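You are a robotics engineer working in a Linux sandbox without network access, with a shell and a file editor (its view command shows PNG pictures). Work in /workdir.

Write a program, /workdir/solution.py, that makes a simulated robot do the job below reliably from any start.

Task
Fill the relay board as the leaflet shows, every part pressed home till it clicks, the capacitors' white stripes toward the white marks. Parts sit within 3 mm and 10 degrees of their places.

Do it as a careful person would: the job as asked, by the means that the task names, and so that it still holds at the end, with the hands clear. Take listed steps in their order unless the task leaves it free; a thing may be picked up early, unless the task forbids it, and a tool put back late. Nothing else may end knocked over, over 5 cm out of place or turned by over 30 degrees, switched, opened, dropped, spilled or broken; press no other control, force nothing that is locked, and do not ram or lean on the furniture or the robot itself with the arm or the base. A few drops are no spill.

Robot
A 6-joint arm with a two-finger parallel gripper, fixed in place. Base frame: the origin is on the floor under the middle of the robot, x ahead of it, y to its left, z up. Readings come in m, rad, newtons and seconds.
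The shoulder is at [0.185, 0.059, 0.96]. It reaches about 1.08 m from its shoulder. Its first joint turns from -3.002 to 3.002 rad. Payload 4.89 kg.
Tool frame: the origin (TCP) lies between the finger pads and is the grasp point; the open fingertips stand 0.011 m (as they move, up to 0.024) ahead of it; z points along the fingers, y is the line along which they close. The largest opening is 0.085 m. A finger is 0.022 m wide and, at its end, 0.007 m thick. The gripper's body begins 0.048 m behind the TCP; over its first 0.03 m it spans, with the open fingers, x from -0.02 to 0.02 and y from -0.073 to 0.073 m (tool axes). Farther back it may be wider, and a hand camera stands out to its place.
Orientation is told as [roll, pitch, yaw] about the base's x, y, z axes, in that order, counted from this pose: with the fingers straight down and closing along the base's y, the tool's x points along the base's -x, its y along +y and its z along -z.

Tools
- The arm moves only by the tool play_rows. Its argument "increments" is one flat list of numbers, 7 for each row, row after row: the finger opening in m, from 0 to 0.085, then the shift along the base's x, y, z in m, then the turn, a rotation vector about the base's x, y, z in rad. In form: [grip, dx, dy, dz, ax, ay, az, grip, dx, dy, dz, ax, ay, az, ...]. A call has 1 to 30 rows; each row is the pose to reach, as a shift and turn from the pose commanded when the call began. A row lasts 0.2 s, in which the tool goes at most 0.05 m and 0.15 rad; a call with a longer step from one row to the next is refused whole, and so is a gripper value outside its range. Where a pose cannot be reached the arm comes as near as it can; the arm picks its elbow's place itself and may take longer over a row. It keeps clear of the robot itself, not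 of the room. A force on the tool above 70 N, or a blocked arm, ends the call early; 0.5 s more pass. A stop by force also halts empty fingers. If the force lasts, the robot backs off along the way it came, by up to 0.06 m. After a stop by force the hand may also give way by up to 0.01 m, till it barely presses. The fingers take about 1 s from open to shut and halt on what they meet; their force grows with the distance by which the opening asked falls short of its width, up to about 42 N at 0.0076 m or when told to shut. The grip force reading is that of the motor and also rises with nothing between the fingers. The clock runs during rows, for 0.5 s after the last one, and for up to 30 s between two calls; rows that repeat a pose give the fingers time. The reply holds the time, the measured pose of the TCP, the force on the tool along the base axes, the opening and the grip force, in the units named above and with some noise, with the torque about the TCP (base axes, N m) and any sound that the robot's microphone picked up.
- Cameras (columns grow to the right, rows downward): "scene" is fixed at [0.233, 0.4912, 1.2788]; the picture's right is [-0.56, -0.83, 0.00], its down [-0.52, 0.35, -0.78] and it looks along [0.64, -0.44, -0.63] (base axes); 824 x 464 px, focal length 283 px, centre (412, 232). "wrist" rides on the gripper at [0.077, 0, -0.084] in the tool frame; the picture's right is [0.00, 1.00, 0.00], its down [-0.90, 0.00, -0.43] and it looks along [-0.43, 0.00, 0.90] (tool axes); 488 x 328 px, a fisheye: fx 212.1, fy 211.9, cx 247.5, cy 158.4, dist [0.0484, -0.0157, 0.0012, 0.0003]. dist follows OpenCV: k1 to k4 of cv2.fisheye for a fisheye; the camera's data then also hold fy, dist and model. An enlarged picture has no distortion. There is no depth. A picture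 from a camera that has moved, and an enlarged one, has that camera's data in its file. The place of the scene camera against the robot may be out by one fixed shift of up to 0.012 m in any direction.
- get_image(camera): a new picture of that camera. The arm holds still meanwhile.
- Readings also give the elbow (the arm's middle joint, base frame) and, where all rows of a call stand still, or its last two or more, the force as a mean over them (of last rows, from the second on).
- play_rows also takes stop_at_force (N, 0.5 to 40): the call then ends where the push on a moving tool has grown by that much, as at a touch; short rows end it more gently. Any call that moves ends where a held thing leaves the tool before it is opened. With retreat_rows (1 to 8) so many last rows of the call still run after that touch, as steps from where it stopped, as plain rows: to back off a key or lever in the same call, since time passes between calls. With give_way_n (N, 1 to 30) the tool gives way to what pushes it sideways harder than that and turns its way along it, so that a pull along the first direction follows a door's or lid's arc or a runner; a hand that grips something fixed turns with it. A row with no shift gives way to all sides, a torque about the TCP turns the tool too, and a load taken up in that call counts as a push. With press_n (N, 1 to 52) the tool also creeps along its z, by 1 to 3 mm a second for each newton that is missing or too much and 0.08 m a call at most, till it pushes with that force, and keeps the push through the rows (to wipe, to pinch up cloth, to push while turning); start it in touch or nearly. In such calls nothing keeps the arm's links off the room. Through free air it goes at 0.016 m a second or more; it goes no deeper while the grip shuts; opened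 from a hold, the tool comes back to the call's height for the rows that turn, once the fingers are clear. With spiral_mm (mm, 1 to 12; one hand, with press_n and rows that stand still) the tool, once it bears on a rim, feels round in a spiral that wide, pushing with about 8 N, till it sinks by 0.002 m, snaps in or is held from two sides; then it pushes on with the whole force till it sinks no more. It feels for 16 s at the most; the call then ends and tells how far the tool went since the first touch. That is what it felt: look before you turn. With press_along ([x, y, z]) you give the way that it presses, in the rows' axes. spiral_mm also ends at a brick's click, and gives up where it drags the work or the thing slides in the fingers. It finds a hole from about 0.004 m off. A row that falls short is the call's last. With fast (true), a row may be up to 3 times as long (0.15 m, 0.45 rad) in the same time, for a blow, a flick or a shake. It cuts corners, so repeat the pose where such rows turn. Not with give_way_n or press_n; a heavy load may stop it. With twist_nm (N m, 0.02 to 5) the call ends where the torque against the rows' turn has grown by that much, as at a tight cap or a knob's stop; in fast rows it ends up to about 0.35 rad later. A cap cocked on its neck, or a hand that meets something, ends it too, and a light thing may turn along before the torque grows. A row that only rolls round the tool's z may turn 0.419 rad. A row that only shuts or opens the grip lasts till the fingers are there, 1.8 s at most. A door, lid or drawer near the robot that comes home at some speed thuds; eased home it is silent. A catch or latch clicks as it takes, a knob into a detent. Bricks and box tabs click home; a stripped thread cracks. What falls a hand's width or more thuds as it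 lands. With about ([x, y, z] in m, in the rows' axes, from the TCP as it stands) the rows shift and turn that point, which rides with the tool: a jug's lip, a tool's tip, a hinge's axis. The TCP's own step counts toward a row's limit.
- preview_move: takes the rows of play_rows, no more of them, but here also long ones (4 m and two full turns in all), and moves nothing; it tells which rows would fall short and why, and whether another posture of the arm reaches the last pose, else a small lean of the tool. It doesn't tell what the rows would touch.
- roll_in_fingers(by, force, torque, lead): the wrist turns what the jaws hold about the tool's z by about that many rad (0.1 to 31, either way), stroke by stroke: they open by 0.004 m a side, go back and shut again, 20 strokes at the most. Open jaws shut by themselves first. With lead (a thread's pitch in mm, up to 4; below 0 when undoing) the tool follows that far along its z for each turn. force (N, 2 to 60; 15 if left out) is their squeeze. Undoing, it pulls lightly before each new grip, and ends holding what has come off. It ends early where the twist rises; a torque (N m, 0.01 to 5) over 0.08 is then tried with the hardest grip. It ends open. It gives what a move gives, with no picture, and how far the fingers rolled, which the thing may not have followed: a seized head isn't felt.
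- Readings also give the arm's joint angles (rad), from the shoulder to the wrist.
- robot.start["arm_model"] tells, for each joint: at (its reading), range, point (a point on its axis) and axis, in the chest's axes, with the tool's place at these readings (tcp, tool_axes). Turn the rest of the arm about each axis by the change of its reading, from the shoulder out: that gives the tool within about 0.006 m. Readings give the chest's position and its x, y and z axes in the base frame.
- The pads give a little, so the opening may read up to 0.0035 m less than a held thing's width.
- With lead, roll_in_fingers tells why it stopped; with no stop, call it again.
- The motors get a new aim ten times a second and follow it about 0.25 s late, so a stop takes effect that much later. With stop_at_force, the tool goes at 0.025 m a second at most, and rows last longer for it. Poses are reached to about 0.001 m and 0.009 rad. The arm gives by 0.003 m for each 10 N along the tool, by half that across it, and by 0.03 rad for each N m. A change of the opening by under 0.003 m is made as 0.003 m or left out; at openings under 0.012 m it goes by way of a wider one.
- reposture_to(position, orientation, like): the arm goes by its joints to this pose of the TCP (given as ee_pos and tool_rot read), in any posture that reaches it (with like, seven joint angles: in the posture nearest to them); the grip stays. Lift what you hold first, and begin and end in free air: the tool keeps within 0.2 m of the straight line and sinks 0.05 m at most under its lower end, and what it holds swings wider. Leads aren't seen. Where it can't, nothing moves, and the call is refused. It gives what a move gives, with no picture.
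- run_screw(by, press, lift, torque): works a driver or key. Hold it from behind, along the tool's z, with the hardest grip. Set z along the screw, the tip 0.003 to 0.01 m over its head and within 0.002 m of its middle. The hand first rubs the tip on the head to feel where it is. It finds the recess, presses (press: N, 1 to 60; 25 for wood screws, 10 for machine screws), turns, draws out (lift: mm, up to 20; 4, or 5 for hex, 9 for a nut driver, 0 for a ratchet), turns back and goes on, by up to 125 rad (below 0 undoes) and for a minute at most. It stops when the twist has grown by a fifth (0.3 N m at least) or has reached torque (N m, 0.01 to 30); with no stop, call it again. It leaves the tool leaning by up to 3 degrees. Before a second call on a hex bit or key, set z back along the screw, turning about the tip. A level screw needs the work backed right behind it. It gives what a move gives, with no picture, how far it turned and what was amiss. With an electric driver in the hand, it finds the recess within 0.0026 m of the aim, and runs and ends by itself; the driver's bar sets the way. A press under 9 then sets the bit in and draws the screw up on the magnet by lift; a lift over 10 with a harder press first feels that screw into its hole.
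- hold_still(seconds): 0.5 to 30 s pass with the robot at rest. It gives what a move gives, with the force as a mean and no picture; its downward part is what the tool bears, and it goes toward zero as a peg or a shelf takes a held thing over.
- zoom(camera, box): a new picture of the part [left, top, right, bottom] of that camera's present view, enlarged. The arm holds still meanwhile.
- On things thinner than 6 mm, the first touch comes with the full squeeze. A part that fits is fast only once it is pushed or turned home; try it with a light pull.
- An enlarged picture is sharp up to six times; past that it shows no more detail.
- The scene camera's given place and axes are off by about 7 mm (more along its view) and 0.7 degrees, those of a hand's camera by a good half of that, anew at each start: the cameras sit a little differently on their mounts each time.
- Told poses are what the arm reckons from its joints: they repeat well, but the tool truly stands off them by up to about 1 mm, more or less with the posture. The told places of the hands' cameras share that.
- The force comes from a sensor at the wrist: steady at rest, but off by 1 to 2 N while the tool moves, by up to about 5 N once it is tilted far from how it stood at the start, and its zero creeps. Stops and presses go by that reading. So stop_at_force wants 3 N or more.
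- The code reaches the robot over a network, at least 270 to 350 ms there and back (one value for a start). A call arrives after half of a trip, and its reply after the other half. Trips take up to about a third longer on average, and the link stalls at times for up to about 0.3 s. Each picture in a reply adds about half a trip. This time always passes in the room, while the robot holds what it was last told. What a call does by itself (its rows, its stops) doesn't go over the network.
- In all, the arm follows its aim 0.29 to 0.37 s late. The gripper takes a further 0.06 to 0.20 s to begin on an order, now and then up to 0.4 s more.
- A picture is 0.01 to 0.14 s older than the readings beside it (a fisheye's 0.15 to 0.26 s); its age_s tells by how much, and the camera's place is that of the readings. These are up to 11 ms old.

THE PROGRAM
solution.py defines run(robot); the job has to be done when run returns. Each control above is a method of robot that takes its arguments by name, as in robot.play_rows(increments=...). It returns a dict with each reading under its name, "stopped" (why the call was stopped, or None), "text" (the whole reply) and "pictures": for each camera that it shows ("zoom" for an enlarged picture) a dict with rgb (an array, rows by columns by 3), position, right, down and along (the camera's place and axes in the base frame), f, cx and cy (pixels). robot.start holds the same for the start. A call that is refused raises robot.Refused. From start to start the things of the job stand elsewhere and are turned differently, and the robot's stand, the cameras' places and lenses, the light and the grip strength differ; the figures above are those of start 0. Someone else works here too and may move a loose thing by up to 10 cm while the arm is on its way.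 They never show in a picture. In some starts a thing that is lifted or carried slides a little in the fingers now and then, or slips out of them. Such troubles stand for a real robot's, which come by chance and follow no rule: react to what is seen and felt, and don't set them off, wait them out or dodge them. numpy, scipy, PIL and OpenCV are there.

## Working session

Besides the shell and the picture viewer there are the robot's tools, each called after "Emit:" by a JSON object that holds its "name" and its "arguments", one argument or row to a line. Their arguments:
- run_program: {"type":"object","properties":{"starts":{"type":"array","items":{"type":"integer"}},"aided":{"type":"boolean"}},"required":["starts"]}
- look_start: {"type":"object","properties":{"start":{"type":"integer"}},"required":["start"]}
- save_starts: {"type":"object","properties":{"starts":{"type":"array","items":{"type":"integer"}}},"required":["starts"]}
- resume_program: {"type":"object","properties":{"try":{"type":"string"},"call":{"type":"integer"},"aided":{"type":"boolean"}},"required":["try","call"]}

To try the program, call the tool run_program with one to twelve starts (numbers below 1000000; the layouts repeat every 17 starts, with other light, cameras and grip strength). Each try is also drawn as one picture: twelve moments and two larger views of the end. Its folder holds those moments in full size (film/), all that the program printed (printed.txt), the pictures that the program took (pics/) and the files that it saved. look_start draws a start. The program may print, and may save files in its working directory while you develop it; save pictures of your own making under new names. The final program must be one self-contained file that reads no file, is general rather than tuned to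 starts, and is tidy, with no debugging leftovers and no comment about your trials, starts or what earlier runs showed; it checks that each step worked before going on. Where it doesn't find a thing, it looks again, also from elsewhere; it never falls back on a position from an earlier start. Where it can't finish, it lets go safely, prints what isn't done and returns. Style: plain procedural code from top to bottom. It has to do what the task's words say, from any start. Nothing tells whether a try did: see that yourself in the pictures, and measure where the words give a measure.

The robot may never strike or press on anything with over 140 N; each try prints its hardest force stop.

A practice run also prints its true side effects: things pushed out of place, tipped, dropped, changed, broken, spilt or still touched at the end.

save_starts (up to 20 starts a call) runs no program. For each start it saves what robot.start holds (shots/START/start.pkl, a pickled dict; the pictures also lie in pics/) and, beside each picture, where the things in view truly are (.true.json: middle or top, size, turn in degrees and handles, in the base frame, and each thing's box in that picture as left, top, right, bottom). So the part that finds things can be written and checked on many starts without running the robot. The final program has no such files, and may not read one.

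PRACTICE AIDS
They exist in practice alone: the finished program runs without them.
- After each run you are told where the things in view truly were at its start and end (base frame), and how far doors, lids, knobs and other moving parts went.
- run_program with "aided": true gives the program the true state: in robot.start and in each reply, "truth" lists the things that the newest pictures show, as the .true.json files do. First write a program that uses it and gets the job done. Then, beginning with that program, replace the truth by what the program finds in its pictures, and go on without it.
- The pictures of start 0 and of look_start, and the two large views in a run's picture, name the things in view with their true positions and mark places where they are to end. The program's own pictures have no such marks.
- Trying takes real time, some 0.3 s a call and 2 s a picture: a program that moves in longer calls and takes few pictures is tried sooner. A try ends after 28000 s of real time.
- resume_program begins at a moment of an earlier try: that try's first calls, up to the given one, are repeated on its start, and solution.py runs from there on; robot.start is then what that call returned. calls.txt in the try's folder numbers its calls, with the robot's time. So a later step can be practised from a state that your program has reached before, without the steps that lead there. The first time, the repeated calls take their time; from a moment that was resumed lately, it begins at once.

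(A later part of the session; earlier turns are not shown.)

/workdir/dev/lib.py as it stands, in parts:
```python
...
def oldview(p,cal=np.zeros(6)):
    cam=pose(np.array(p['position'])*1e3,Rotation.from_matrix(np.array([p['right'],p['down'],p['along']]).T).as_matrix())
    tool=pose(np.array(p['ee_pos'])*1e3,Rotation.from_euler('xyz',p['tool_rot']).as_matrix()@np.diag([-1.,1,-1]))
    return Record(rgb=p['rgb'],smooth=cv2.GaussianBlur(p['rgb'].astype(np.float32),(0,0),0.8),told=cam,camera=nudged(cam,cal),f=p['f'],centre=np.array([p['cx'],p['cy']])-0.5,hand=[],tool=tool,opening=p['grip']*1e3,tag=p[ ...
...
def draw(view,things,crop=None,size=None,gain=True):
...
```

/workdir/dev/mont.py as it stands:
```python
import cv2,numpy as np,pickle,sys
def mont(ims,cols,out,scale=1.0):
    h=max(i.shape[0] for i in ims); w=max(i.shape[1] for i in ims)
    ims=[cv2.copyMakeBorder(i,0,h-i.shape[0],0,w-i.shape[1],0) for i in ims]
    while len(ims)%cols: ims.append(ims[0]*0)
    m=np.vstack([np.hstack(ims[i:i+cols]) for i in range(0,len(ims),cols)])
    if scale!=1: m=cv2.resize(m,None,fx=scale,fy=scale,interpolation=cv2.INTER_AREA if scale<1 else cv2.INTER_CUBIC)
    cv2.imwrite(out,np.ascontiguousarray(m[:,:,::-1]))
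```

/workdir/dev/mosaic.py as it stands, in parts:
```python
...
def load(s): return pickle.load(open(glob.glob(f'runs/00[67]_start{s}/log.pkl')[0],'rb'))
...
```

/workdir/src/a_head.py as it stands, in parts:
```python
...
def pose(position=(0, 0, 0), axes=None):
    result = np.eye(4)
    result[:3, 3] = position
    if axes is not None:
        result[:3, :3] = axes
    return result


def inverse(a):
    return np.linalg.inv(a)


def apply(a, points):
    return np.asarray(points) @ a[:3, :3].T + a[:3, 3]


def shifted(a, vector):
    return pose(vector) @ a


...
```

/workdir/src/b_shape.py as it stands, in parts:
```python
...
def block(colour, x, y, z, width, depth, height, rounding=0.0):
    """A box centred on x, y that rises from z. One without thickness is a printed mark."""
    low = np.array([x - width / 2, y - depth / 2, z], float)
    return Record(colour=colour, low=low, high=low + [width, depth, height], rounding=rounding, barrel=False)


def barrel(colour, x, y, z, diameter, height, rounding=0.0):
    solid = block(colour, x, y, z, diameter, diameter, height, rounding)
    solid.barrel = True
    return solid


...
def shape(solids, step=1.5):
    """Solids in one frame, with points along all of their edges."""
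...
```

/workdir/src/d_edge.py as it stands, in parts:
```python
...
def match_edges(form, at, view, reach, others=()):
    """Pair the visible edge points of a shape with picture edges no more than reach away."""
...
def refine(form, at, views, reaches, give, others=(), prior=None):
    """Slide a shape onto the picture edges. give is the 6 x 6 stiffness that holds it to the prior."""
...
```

View /workdir/v/a.png

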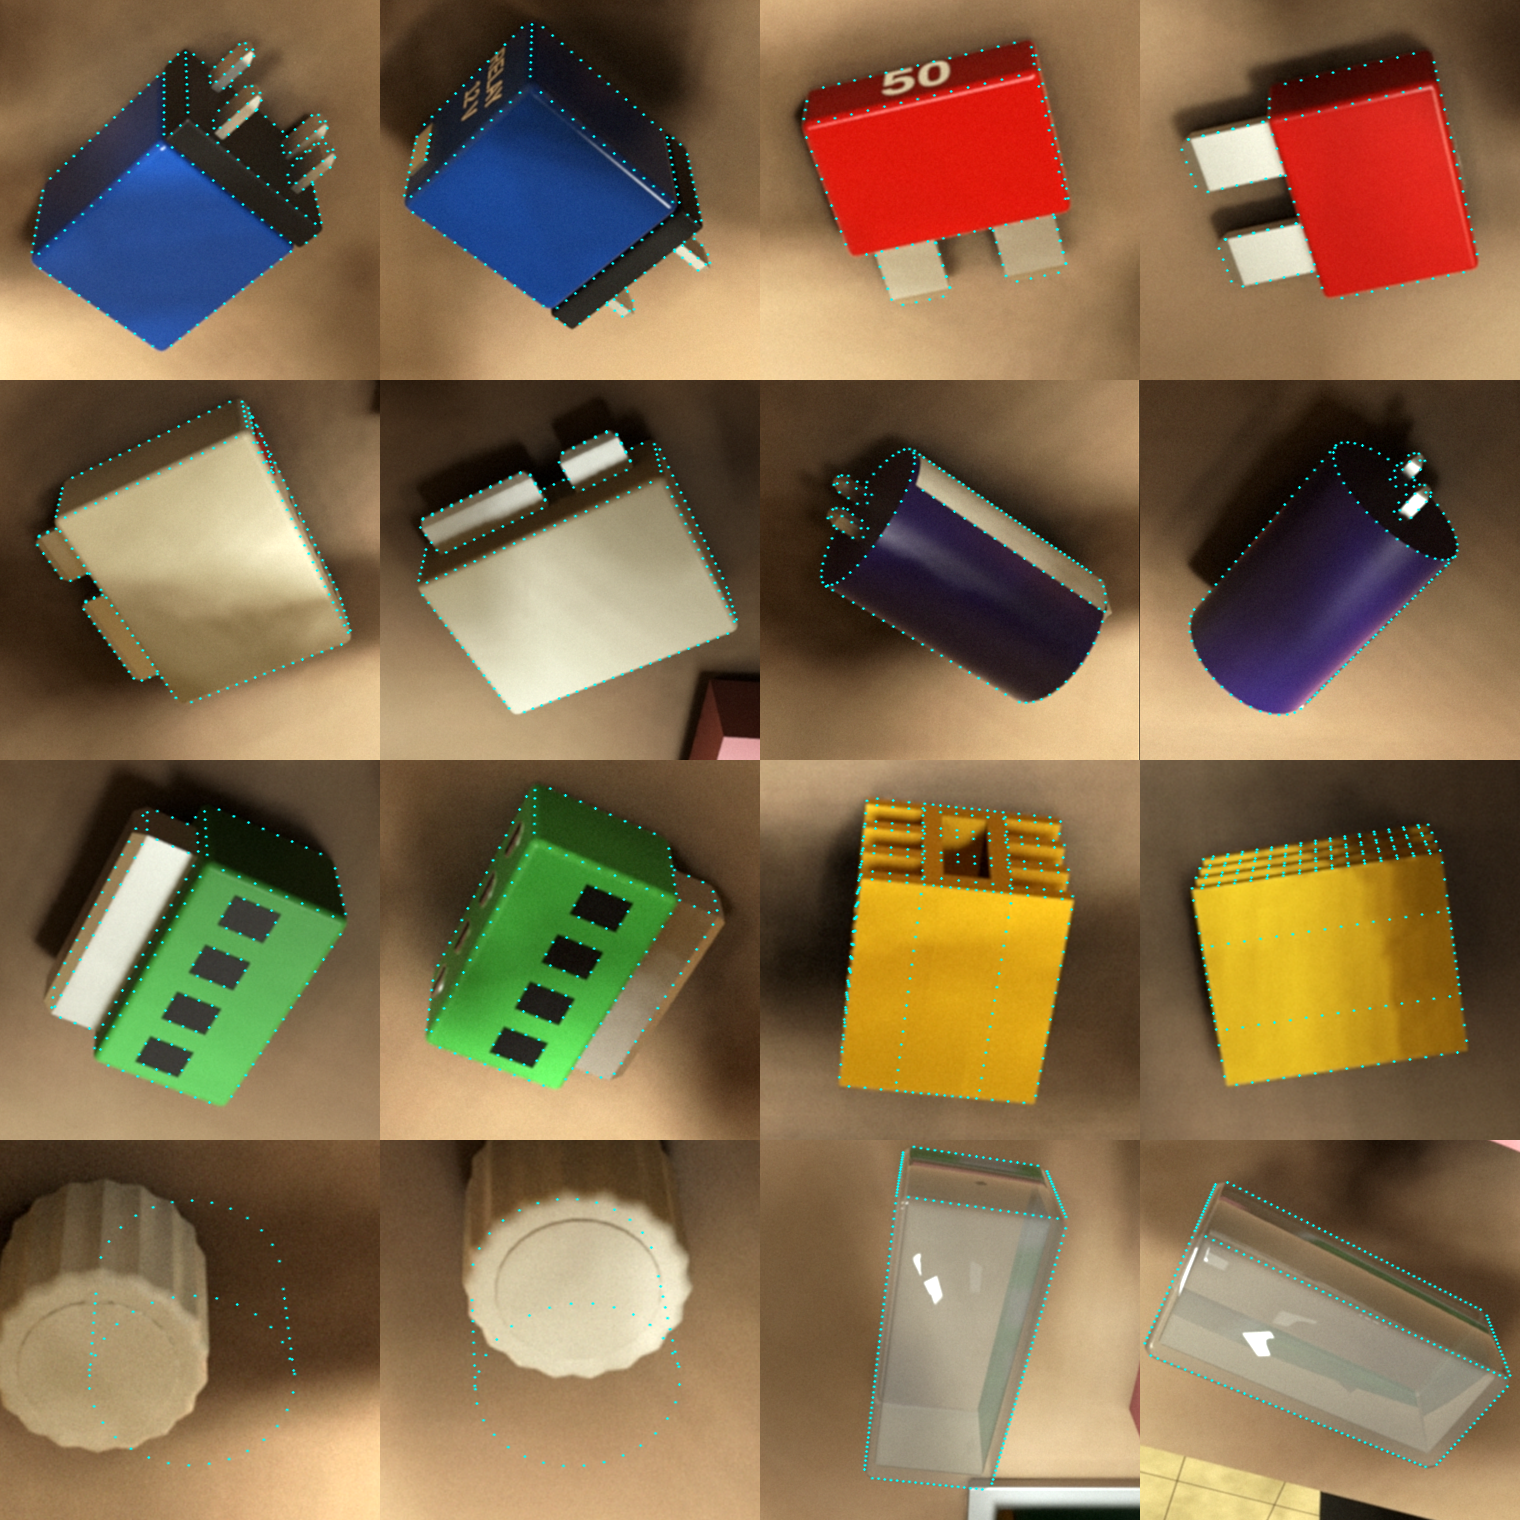

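```bash
cd /workdir; cat > dev/m_grip.py <<'E'
from lib import *
L=[p for p in pickle.load(open('runs/004_start0/log.pkl','rb')) if p['tag']=='grip']
x,at,_=pickle.load(open('dev/board0.pkl','rb'))
S=[block('g',0,0,15,289.3,199.3,1.6)]+[block('s',x,68,16.6,27.5,32.35,8.8) for x in (-117,-71,-25,21)]+[block('s',-78,0,16.6,88.3,34.4,12.8)]+[block('s',x,0,16.6,27.4,27.4,7.3) for x in (12,62)]+[block('s',x,-66,16.6,w,14.2,8.8) for x,w in ((-118,20.4),(-68,28),(-8,35.6))]
B=shape(S,3); V=[oldview(p) for p in L]
G=np.diag([.01]*3+[100]*3)
best=[]
for dx in range(-24,25,8):
  for dy in range(-24,25,8):
    a=refine(B,shifted(at,[dx,dy,0]),V[4:5],(6,4,2,1),G); m=match_edges(B,a,V[4],1); best.append(((m.weight*np.exp(-m.error**2*4)).sum(),len(best),a))
a=refine(B,max(best)[2],V[2:5],(2,1,1,.7),G*.01)
for v in V: v.camera=at@inverse(a)@v.camera
def tip(w): return 11+np.sqrt(57.5**2-(w/2-5.7)**2)-44
def hand(w):
    t=tip(w); S=[]
    for s in (-1,1):
        S+=[block('k',0,s*(w/2+4),t-37.5,22,8,37.5),block('k',0,s*(w/2+17),t-58,27,32,24)]
    S+=[barrel('k',0,0,-135,76,50),block('k',-53,0,-112,24,32,42)]
    return shape(S,2)
cam=shape([block('k',0,0,-25,28,28,25)],2)
CT=pose([77,0,-84],np.array([[0,1,0],[-.9026,0,-.4305],[-.4305,0,.9026]]).T)
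mont([draw(v,[(hand(v.opening),v.tool),(cam,v.tool@CT)],crop=(apply(v.tool,[0,0,-60]),115),size=520) for v in [V[i] for i in (0,1,2,3,4,5)]],3,'v/a.png')
E
python3 dev/m_grip.py && echo ok
```

```text
ok
```

View /workdir/v/a.png

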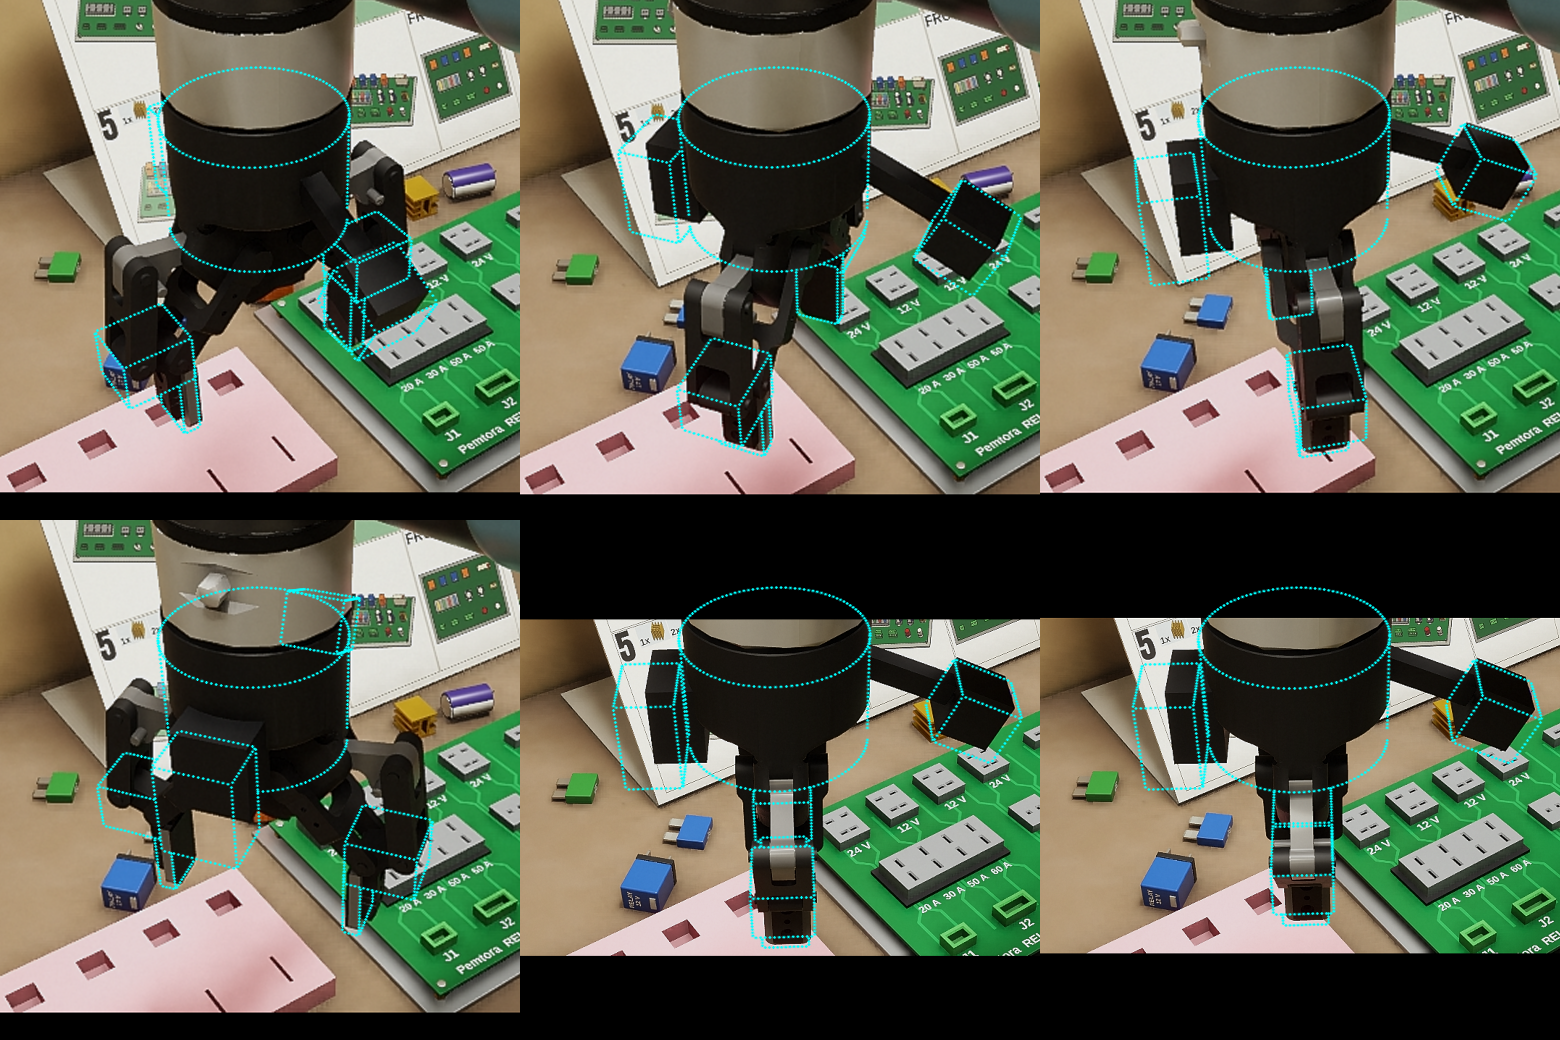

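```bash
cd /workdir; ls; ls dev src runs; cat dev/base0.py
```

```text
dev
pics
runs
shots
solution.py
src
start0
v
dev:
ba0.py
base0.py
board0.pkl
cal0.pkl
e1.py
e2.py
e3.py
lib.py
m_board.py
m_foam.py
m_grip.py
m_parts.py
mont.py
mosaic.py
ortho.py
parts0.pkl

runs:
002_start0
003_start0
004_start0
005_start0
006_start0
006_start1
006_start2
006_start3
006_start4
006_start5
006_start6
006_start7
006_start8
007_start10
007_start11
007_start12
007_start13
007_start14
007_start15
007_start16
007_start9

src:
a_head.py
b_shape.py
d_edge.py
import numpy as np, cv2, pickle, time
from scipy.spatial.transform import Rotation as Rot
R0=np.diag([-1.,1,-1])
def rv(v): return Rot.from_rotvec(np.array(v,float)).as_matrix()
def Rz(a): return rv([0,0,a])
def Ry(a): return rv([0,a,0])
def Rx(a): return rv([a,0,0])
class S: pass
def init(robot):
    S.robot=robot; S.r=robot.start; S.grip=0.085; S.log=[]
def pose():
    return np.array(S.r['ee_pos']), Rot.from_euler('xyz',S.r['tool_rot']).as_matrix()@R0
def goto(p,R,grip=None,step=0.045,astep=0.14,hold=1,**kw):
    if grip is not None: S.grip=grip
    p0,Ra=pose(); d=np.array(p)-p0; w=Rot.from_matrix(R@Ra.T).as_rotvec()
    n=int(max(1,np.ceil(np.linalg.norm(d)/step),np.ceil(np.linalg.norm(w)/astep)))
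    done=0
    while done<n:
        m=min(28,n-done)
        rows=[[S.grip,*(d*k/n),*(w*k/n)] for k in range(1,m+1)]
        done+=m
        if done==n: rows+=[rows[-1]]*hold
        S.r=S.robot.play_rows(increments=[float(x) for r in rows for x in r],**kw)
        if S.r['stopped']: print('stopped',S.r['stopped']); break
    return S.r
CP=np.array([0.077,0,-0.084]); CA=np.array([-0.4305,0,0.9026]); CD=np.array([-0.9026,0,-0.4305]); CRt=np.array([0,1.,0])
def fish(P):
    p,R=pose(); v=R.T@(np.array(P)-p)-CP
    x,y,z=v@CRt,v@CD,v@CA
    th=np.arctan2(np.hypot(x,y),z); r=th*(1+0.0484*th**2-0.0157*th**4)*212
    h=max(np.hypot(x,y),1e-9)
    return 247.5+r*x/h,158.4+r*y/h
def keep(r,name,tag):
    pic=dict(r['pictures'][name]); tr=r.get('truth'); r=S.r
    pic.update(tag=tag,ee_pos=r['ee_pos'],tool_rot=r['tool_rot'],q=r['joint angles'],grip=r['gripper_width'],truth=tr)
    S.log.append(pic); return pic
def wz(P,half,tag):
    u,v=fish(P)
    return keep(S.robot.zoom(camera='wrist',box=[int(max(0,u-half)),int(max(0,v-half)),int(min(488,u+half)),int(min(328,v+half))]),'zoom',tag)
def sz(P,half,tag):
    c=S.robot.start['pictures']['scene']; v=np.array(P)-c['position']
    u=c['cx']+c['f']*(v@c['right'])/(v@c['along']); w=c['cy']+c['f']*(v@c['down'])/(v@c['along'])
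    return keep(S.robot.zoom(camera='scene',box=[int(max(0,u-half)),int(max(0,w-half*.56)),int(min(824,u+half)),int(min(464,w+half*.56))]),'zoom',tag)
def view(P,dist,yaw,tilt,off=0.0):
    """camera ray 'off' rad from its axis toward the fingers hits P"""
    R=Rz(yaw)@Ry(tilt)@R0
    ray=R@(CA*np.cos(off)+CD*np.sin(off))
    return np.array(P)-dist*ray-R@CP,R
def save(n): pickle.dump(S.log,open(n,'wb'))
def ik(p,R):
    W=np.array(p)-0.242*R[:,2]-[0.06,0,0.96]; r=np.hypot(W[0],W[1])
    q1=np.arctan2(W[1],W[0])-np.arcsin(0.134/r)
    ph,b,c=Rot.from_matrix(Rz(-q1)@R@R0).as_euler('YXZ')
    u=np.sqrt(r*r-0.134**2)-0.1*np.cos(ph); z=W[2]+0.1*np.sin(ph)
    ce=(u*u+z*z-0.425**2-0.392**2)/(2*0.425*0.392)
    if abs(ce)>1: return None
    q4=np.arccos(ce); q2=np.arctan2(u,z)-np.arctan2(0.392*np.sin(q4),0.425+0.392*ce)
    return np.array([q1,q2,0,q4,q2+q4-ph,np.pi/2-b,-c])
```

```bash
cd /workdir; cat src/a_head.py src/b_shape.py src/d_edge.py; cat dev/lib.py
```

```text
"""Fill the relay board: find each part, stand it up, set it in its socket and press it home.

Lengths are in millimetres, angles in radians, and poses are 4 x 4 matrices.
"""
from types import SimpleNamespace as Record

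import cv2
import numpy as np
from scipy.spatial.transform import Rotation

cv2.setNumThreads(1)


# ---------------------------------------------------------------- geometry

X, Y, Z = np.eye(3)
DEG = np.pi / 180


def unit(v):
    return v / np.maximum(np.linalg.norm(v, axis=-1, keepdims=True), 1e-9)


def turn(vector):
    return Rotation.from_rotvec(vector).as_matrix()


def turn_between(a, b):
    """Rotation vector that takes the orientation of pose a to that of pose b."""
    return Rotation.from_matrix(b[:3, :3] @ a[:3, :3].T).as_rotvec()


def pose(position=(0, 0, 0), axes=None):
    result = np.eye(4)
    result[:3, 3] = position
    if axes is not None:
        result[:3, :3] = axes
    return result


def inverse(a):
    return np.linalg.inv(a)


def apply(a, points):
    return np.asarray(points) @ a[:3, :3].T + a[:3, 3]


def shifted(a, vector):
    return pose(vector) @ a


def nudged(a, twist):
    """Pose a after a small shift and turn that are given in its own axes."""
    return a @ pose(twist[:3], turn(twist[3:]))


def twist_between(a, b):
    change = inverse(a) @ b
    return np.r_[change[:3, 3], Rotation.from_matrix(change[:3, :3]).as_rotvec()]


def distance(a, b):
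    return np.linalg.norm(a[:3, 3] - b[:3, 3])


def angle(a, b):
    return np.linalg.norm(turn_between(a, b))


def span(start, end, step):
    """Middles of equal pieces, each about one step long."""
    count = max(1, round(abs(end - start) / step))
    return start + (np.arange(count) + 0.5) * (end - start) / count


# ---------------------------------------------------------------- shapes

def block(colour, x, y, z, width, depth, height, rounding=0.0):
    """A box centred on x, y that rises from z. One without thickness is a printed mark."""
    low = np.array([x - width / 2, y - depth / 2, z], float)
    return Record(colour=colour, low=low, high=low + [width, depth, height], rounding=rounding, barrel=False)


def barrel(colour, x, y, z, diameter, height, rounding=0.0):
    solid = block(colour, x, y, z, diameter, diameter, height, rounding)
    solid.barrel = True
    return solid


def block_edges(solid, step):
    """Rows of point, tangent, the two face normals, rounding and side for the edges of a box."""
    rows, axes = [], np.eye(3)
    low, high = solid.low + solid.rounding, solid.high - solid.rounding
    flat = high - low < 1e-6
    for i in np.flatnonzero(high - low > 1.9):
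        j, k = (i + 1) % 3, (i + 2) % 3
        for sj in (-1, 1):
            for sk in (-1, 1):
                first, second = sj * axes[j], sk * axes[k]
                if flat[j] or flat[k]:
                    first = second = first if flat[j] else second
                    if first @ (low + high + Z) < 0:
                        continue
                for along in span(low[i] + 0.3, high[i] - 0.3, step):
                    point = np.zeros(3)
                    point[[i, j, k]] = along, (high if sj > 0 else low)[j], (high if sk > 0 else low)[k]
                    rows.append([*point, *axes[i], *first, *second, solid.rounding, 0])
    return rows


def barrel_edges(solid, step):
    """The same for the rims and the two side outlines of a cylinder."""
    rows, middle, radius = [], (solid.low + solid.high) / 2, (solid.high[0] - solid.low[0]) / 2
    for z, face in ((solid.low[2] + solid.rounding, -Z), (solid.high[2] - solid.rounding, Z)):
        for a in span(0, 2 * np.pi, step / radius):
            out = np.array([np.cos(a), np.sin(a), 0])
            point = np.r_[middle[:2], z] + out * (radius - solid.rounding)
            rows.append([*point, *np.cross(Z, out), *out, *face, solid.rounding, 0])
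    if solid.high[2] - solid.low[2] > 1.9:
        for z in span(solid.low[2] + 1, solid.high[2] - 1, step):
            rows += [[*middle[:2], z, *Z, *Z, *Z, radius, side] for side in (-1, 1)]
    return rows


def shape(solids, step=1.5):
    """Solids in one frame, with points along all of their edges."""
    rows = [np.reshape((barrel_edges if s.barrel else block_edges)(s, step), (-1, 14)) for s in solids]
    owner = np.concatenate([np.full(len(r), i) for i, r in enumerate(rows)])
    low, high = np.array([s.low for s in solids]), np.array([s.high for s in solids])
    return Record(solids=solids, edges=np.vstack(rows), owner=owner, lows=low, highs=high,
                  barrels=np.array([s.barrel for s in solids]), low=low.min(0), high=high.max(0))


def cast(form, origins, rays, inset=0.0):
    """How far each ray runs before it enters each solid; infinite where it misses."""
    origins, rays = np.broadcast_arrays(origins, rays)
    origins, rays = origins[:, None], np.where(abs(rays) < 1e-9, 1e-9, rays)[:, None]
    lows, highs = form.lows + inset, form.highs - inset
    a, b = (lows - origins) / rays, (highs - origins) / rays
    near, far = np.minimum(a, b), np.maximum(a, b)
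    enter = np.maximum(np.maximum(near[..., 0], near[..., 1]), near[..., 2])
    leave = np.minimum(np.minimum(far[..., 0], far[..., 1]), far[..., 2])
    for i in np.flatnonzero(form.barrels):
        offset, flat = origins[:, 0, :2] - (lows[i, :2] + highs[i, :2]) / 2, rays[:, 0, :2]
        square = (flat ** 2).sum(1)
        middle = -(offset * flat).sum(1) / square
        room = ((highs[i, 0] - lows[i, 0]) / 2) ** 2 - ((offset + middle[:, None] * flat) ** 2).sum(1)
        half = np.sqrt(np.maximum(room, 0) / square)
        enter[:, i] = np.maximum(enter[:, i], middle - half)
        leave[:, i] = np.where(room > 0, np.minimum(leave[:, i], middle + half), -1)
    hit = (leave >= enter - 1e-6) & (leave > 0) & (highs >= lows).all(1)
    return np.where(hit, enter, np.inf)


def hidden(points, eye, things):
    """Which of the points lie behind one of the things, each a shape with its pose."""
    result = np.zeros(len(points), bool)
    for form, at in things:
        back = inverse(at)
        start = apply(back, points)
        result |= (cast(form, start, apply(back, eye) - start, 0.3) < 1).any(1)
    return result


def seen_edges(form, eye):
    """Edge points of a shape that face an eye in its own frame.

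    Gives their numbers, places, tangents and outward directions, and which are outlines.
    """
    point, tangent, first, second = (form.edges[:, i:i + 3] for i in (0, 3, 6, 9))
    radius, side = form.edges[:, 12], form.edges[:, 13]
    sight = unit(eye - point)
    facing_first, facing_second = (first * sight).sum(1) > 0.03, (second * sight).sum(1) > 0.03
    across = unit(np.cross(tangent, sight))
    across *= np.where(side != 0, side, np.sign((across * (first + second)).sum(1)))[:, None]
    outline = (facing_first != facing_second) | (side != 0)
    outward = np.where(outline[:, None], across, unit(first + second))
    point = point + radius[:, None] * outward
    index = np.flatnonzero(facing_first | facing_second | (side != 0))
    start = point[index] + 0.05 * outward[index]
    blocked = cast(form, start, eye - start, 0.1) < 1
    blocked[np.arange(len(index)), form.owner[index]] = False
    index = index[~blocked.any(1)]
    return index, point[index], tangent[index], outward[index], outline[index]


# ---------------------------------------------------------------- fitting shapes to pictures

def project(view, points):
    """Pixel places (column, row) and depths of points in the base frame."""
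    local = (points - view.camera[:3, 3]) @ view.camera[:3, :3]
    depth = np.maximum(local[..., 2], 1.0)
    return view.f * local[..., :2] / depth[..., None] + view.centre, depth


def inside(view, pixels, margin=2):
    return ((pixels > margin) & (pixels < np.array(view.rgb.shape[1::-1]) - 1 - margin)).all(-1)


def sample(image, pixels):
    flat = pixels.reshape(len(pixels), -1, 2).astype(np.float32)
    values = cv2.remap(image, flat, None, cv2.INTER_LINEAR, borderMode=cv2.BORDER_REPLICATE)
    return values.reshape(pixels.shape[:-1] + image.shape[2:])


def edge_strength(view, pixels, along, across, offsets):
    """Contrast across lines through the pixels, at the given offsets, whatever the brightness."""
    grid = (pixels[:, None, None] + offsets[None, :, None, None] * across[:, None, None]
            + np.array([-2.5, 0, 2.5])[None, None, :, None] * along[:, None, None])
    profile = sample(view.smooth, grid).mean(2)
    slope = np.gradient(profile, offsets, axis=1)
    level = profile.mean(1, keepdims=True)
    slope /= 0.5 * level + 0.5 * level.mean(2, keepdims=True) + 10
    grey = slope.mean(2, keepdims=True)
    return np.sqrt(grey[..., 0] ** 2 + 3 * ((slope - grey) ** 2).sum(2))


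def match_edges(form, at, view, reach, others=()):
    """Pair the visible edge points of a shape with picture edges no more than reach away."""
    eye = view.camera[:3, 3]
    index, local, tangent, outward, outline = seen_edges(form, apply(inverse(at), eye))
    world = apply(at, local)
    pixels, depth = project(view, world)
    keep = inside(view, pixels, 5) & ~hidden(world, eye, [*view.hand, *others])
    if keep.sum() < 3:
        return None
    index, local, tangent, outline, world, pixels, depth = (
        a[keep] for a in (index, local, tangent, outline, world, pixels, depth))
    along = unit(project(view, world + 0.1 * tangent @ at[:3, :3].T)[0] - pixels)
    across = along[:, ::-1] * [-1, 1]
    scale = depth / view.f
    limit = max(reach / np.median(scale), 1.6)
    offsets = np.linspace(-1, 1, 2 * int(min(limit, 11) + 2) + 1) * (limit + 1.5)
    strength = edge_strength(view, pixels, along, across, offsets)
    left, middle, right = strength[:, :-2], strength[:, 1:-1], strength[:, 2:]
    merit = np.sqrt(middle) * np.exp(-0.7 * (offsets[1:-1] / limit) ** 2) * ((middle >= left) & (middle >= right))
    best = np.arange(len(index)), merit.argmax(1)
    left, middle, right = left[best], middle[best], right[best]
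    fraction = np.clip(0.5 * (right - left) / np.maximum(2 * middle - left - right, 1e-6), -0.5, 0.5)
    error = (offsets[1:-1][best[1]] + fraction * (offsets[1] - offsets[0])) * scale
    clarity = np.where(merit[best] > 0, middle ** 2 / (middle ** 2 + 0.035 ** 2), 0)
    slant = ((pixels - view.centre) * across).sum(1) / view.f
    normal = np.c_[across, -slant] @ view.camera[:3, :3].T
    soft = ~outline & (form.edges[index, 12] > 0)
    return Record(index=index, local=local, world=world, pixels=pixels, normal=normal, error=error, scale=scale,
                  clarity=clarity, weight=clarity * np.where(soft, 0.2, 1.0), soft=soft)


def solve(rows, errors, weights, tolerance, stiffness, pull):
    """Robust least squares, with a spring of the given stiffness that pulls toward a prior."""
    step = np.zeros(rows.shape[1])
    for widen in (2.0, 1.3, 1.0, 1.0):
        w = weights / (1 + ((errors - rows @ step) / (tolerance * widen)) ** 2) ** 2
        step = np.linalg.solve((rows.T * w) @ rows + stiffness, (rows.T * w) @ errors + stiffness @ pull)
    return step


def refine(form, at, views, reaches, give, others=(), prior=None):
    """Slide a shape onto the picture edges. give is the 6 x 6 stiffness that holds it to the prior."""
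    prior = at if prior is None else prior
    for reach in reaches:
        matches = [m for m in (match_edges(form, at, v, reach, others) for v in views) if m]
        if not matches:
            break
        normal = np.vstack([m.normal for m in matches]) @ at[:3, :3]
        local = np.vstack([m.local for m in matches])
        error, weight, scale = (np.concatenate([getattr(m, k) for m in matches]) for k in ("error", "weight", "scale"))
        rows = np.c_[normal, np.cross(local, normal)]
        at = nudged(at, solve(rows, error, weight, np.maximum(0.5 * reach, 0.8 * scale), give,
                              twist_between(at, prior)))
    return at


import sys,glob,pickle,time,json; sys.path.insert(0,'/workdir/dev')
from mont import mont
for _f in sorted(glob.glob('/workdir/src/*.py')): exec(compile(open(_f).read(),_f,'exec'),globals())
np.set_printoptions(precision=2,suppress=True,linewidth=170)
def oldview(p,cal=np.zeros(6)):
    cam=pose(np.array(p['position'])*1e3,Rotation.from_matrix(np.array([p['right'],p['down'],p['along']]).T).as_matrix())
    tool=pose(np.array(p['ee_pos'])*1e3,Rotation.from_euler('xyz',p['tool_rot']).as_matrix()@np.diag([-1.,1,-1]))
    return Record(rgb=p['rgb'],smooth=cv2.GaussianBlur(p['rgb'].astype(np.float32),(0,0),0.8),told=cam,camera=nudged(cam,cal),f=p['f'],centre=np.array([p['cx'],p['cy']])-0.5,hand=[],tool=tool,opening=p['grip']*1e3,tag=p['tag'])
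CAL0=np.array([-3.77,-0.16,4.88,-8.89e-3,8.14e-3,0.68e-3])
def draw(view,things,crop=None,size=None,gain=True):
    im=view.rgb.astype(np.float32); k=1; o=np.zeros(2)
    if crop is not None:
        c,d=project(view,np.array(crop[0],float)); h=crop[1]*view.f/d; k=size/(2*h); o=c-h
        im=cv2.warpAffine(im,np.array([[k,0,-o[0]*k],[0,k,-o[1]*k]]),(size,size),flags=cv2.INTER_CUBIC)
    if gain: im=im*min(3,230/max(np.percentile(im,98),1))
    im=np.ascontiguousarray(np.clip(im,0,255).astype(np.uint8))
    for form,at in things:
        i,P,_,_,_=seen_edges(form,apply(inverse(at),view.camera[:3,3]))
        for u in (project(view,apply(at,P))[0]-o)*k: cv2.circle(im,(int(u[0]*16),int(u[1]*16)),12,(0,255,255),-1,cv2.LINE_AA,4)
    return im
def measure(make,x0,insts,reaches=(2,1.5,1,0.7,0.5,0.4,0.4),freeviews=0.1,fixpose=False,step=1.5):
    """insts: list of [pose,views]; fits dims + poses + small per-view camera corrections"""
    names=list(x0); x=np.array([x0[n] for n in names],float)
    for reach in reaches:
        form=shape(make(**dict(zip(names,x))),step); Fs=[]
        for j in range(len(x)):
            for e in (1e-4,-1e-4):
                y=x.copy(); y[j]+=e; g=shape(make(**dict(zip(names,y))),step)
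                if len(g.edges)==len(form.edges): break
            Fs.append((g.edges-form.edges)/e)
        nv=sum(len(i[1]) for i in insts); n=len(x)+6*len(insts)+6*nv; R=[];E=[];W=[]; c=len(x)+6*len(insts); pull=np.zeros(n); cs=[]
        for ii,(at,views) in enumerate(insts):
            for v in views:
                if not hasattr(v,'cam0'): v.cam0=v.camera.copy()
                pull[c:c+6]=twist_between(v.camera,v.cam0); cs.append((v,c))
                m=match_edges(form,at,v,reach)
                if m:
                    i,_,_,out,_=seen_edges(form,apply(inverse(at),v.camera[:3,3])); out=out[np.searchsorted(i,m.index)]
                    nl=m.normal@at[:3,:3]; r=np.zeros((len(nl),n))
                    for j,F in enumerate(Fs): r[:,j]=((F[m.index,:3]+F[m.index,12:13]*out)*nl).sum(1)
                    r[:,len(x)+6*ii:len(x)+6*ii+6]=np.c_[nl,np.cross(m.local,nl)]
                    nc=m.normal@v.camera[:3,:3]; pc=apply(inverse(v.camera),m.world)
                    r[:,c:c+6]=-np.c_[nc,np.cross(pc,nc)]
                    R.append(r);E.append(m.error);W.append(m.weight)
                c+=6
        R=np.vstack(R);E=np.concatenate(E);W=np.concatenate(W)
        K=np.diag(np.r_[np.full(len(x),0.3),np.tile([1e-2]*3+[1]*3,len(insts))*(1e9 if fixpose else 1),np.tile(np.r_[[1]*3,[2e5]*3]*(0.5/freeviews)**2,nv)])
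        s=solve(R,E,W,0.5*reach,K,pull); x+=s[:len(x)]
        for ii in range(len(insts)): insts[ii][0]=nudged(insts[ii][0],s[len(x)+6*ii:len(x)+6*ii+6])
        for v,c in cs: v.camera=nudged(v.camera,s[c:c+6])
    print(' '.join(f'{a}={b:.2f}' for a,b in zip(names,x)),'| med',np.median(abs(E[W>.3])).round(3))
    return dict(zip(names,x)),shape(make(**dict(zip(names,x))),step)
```

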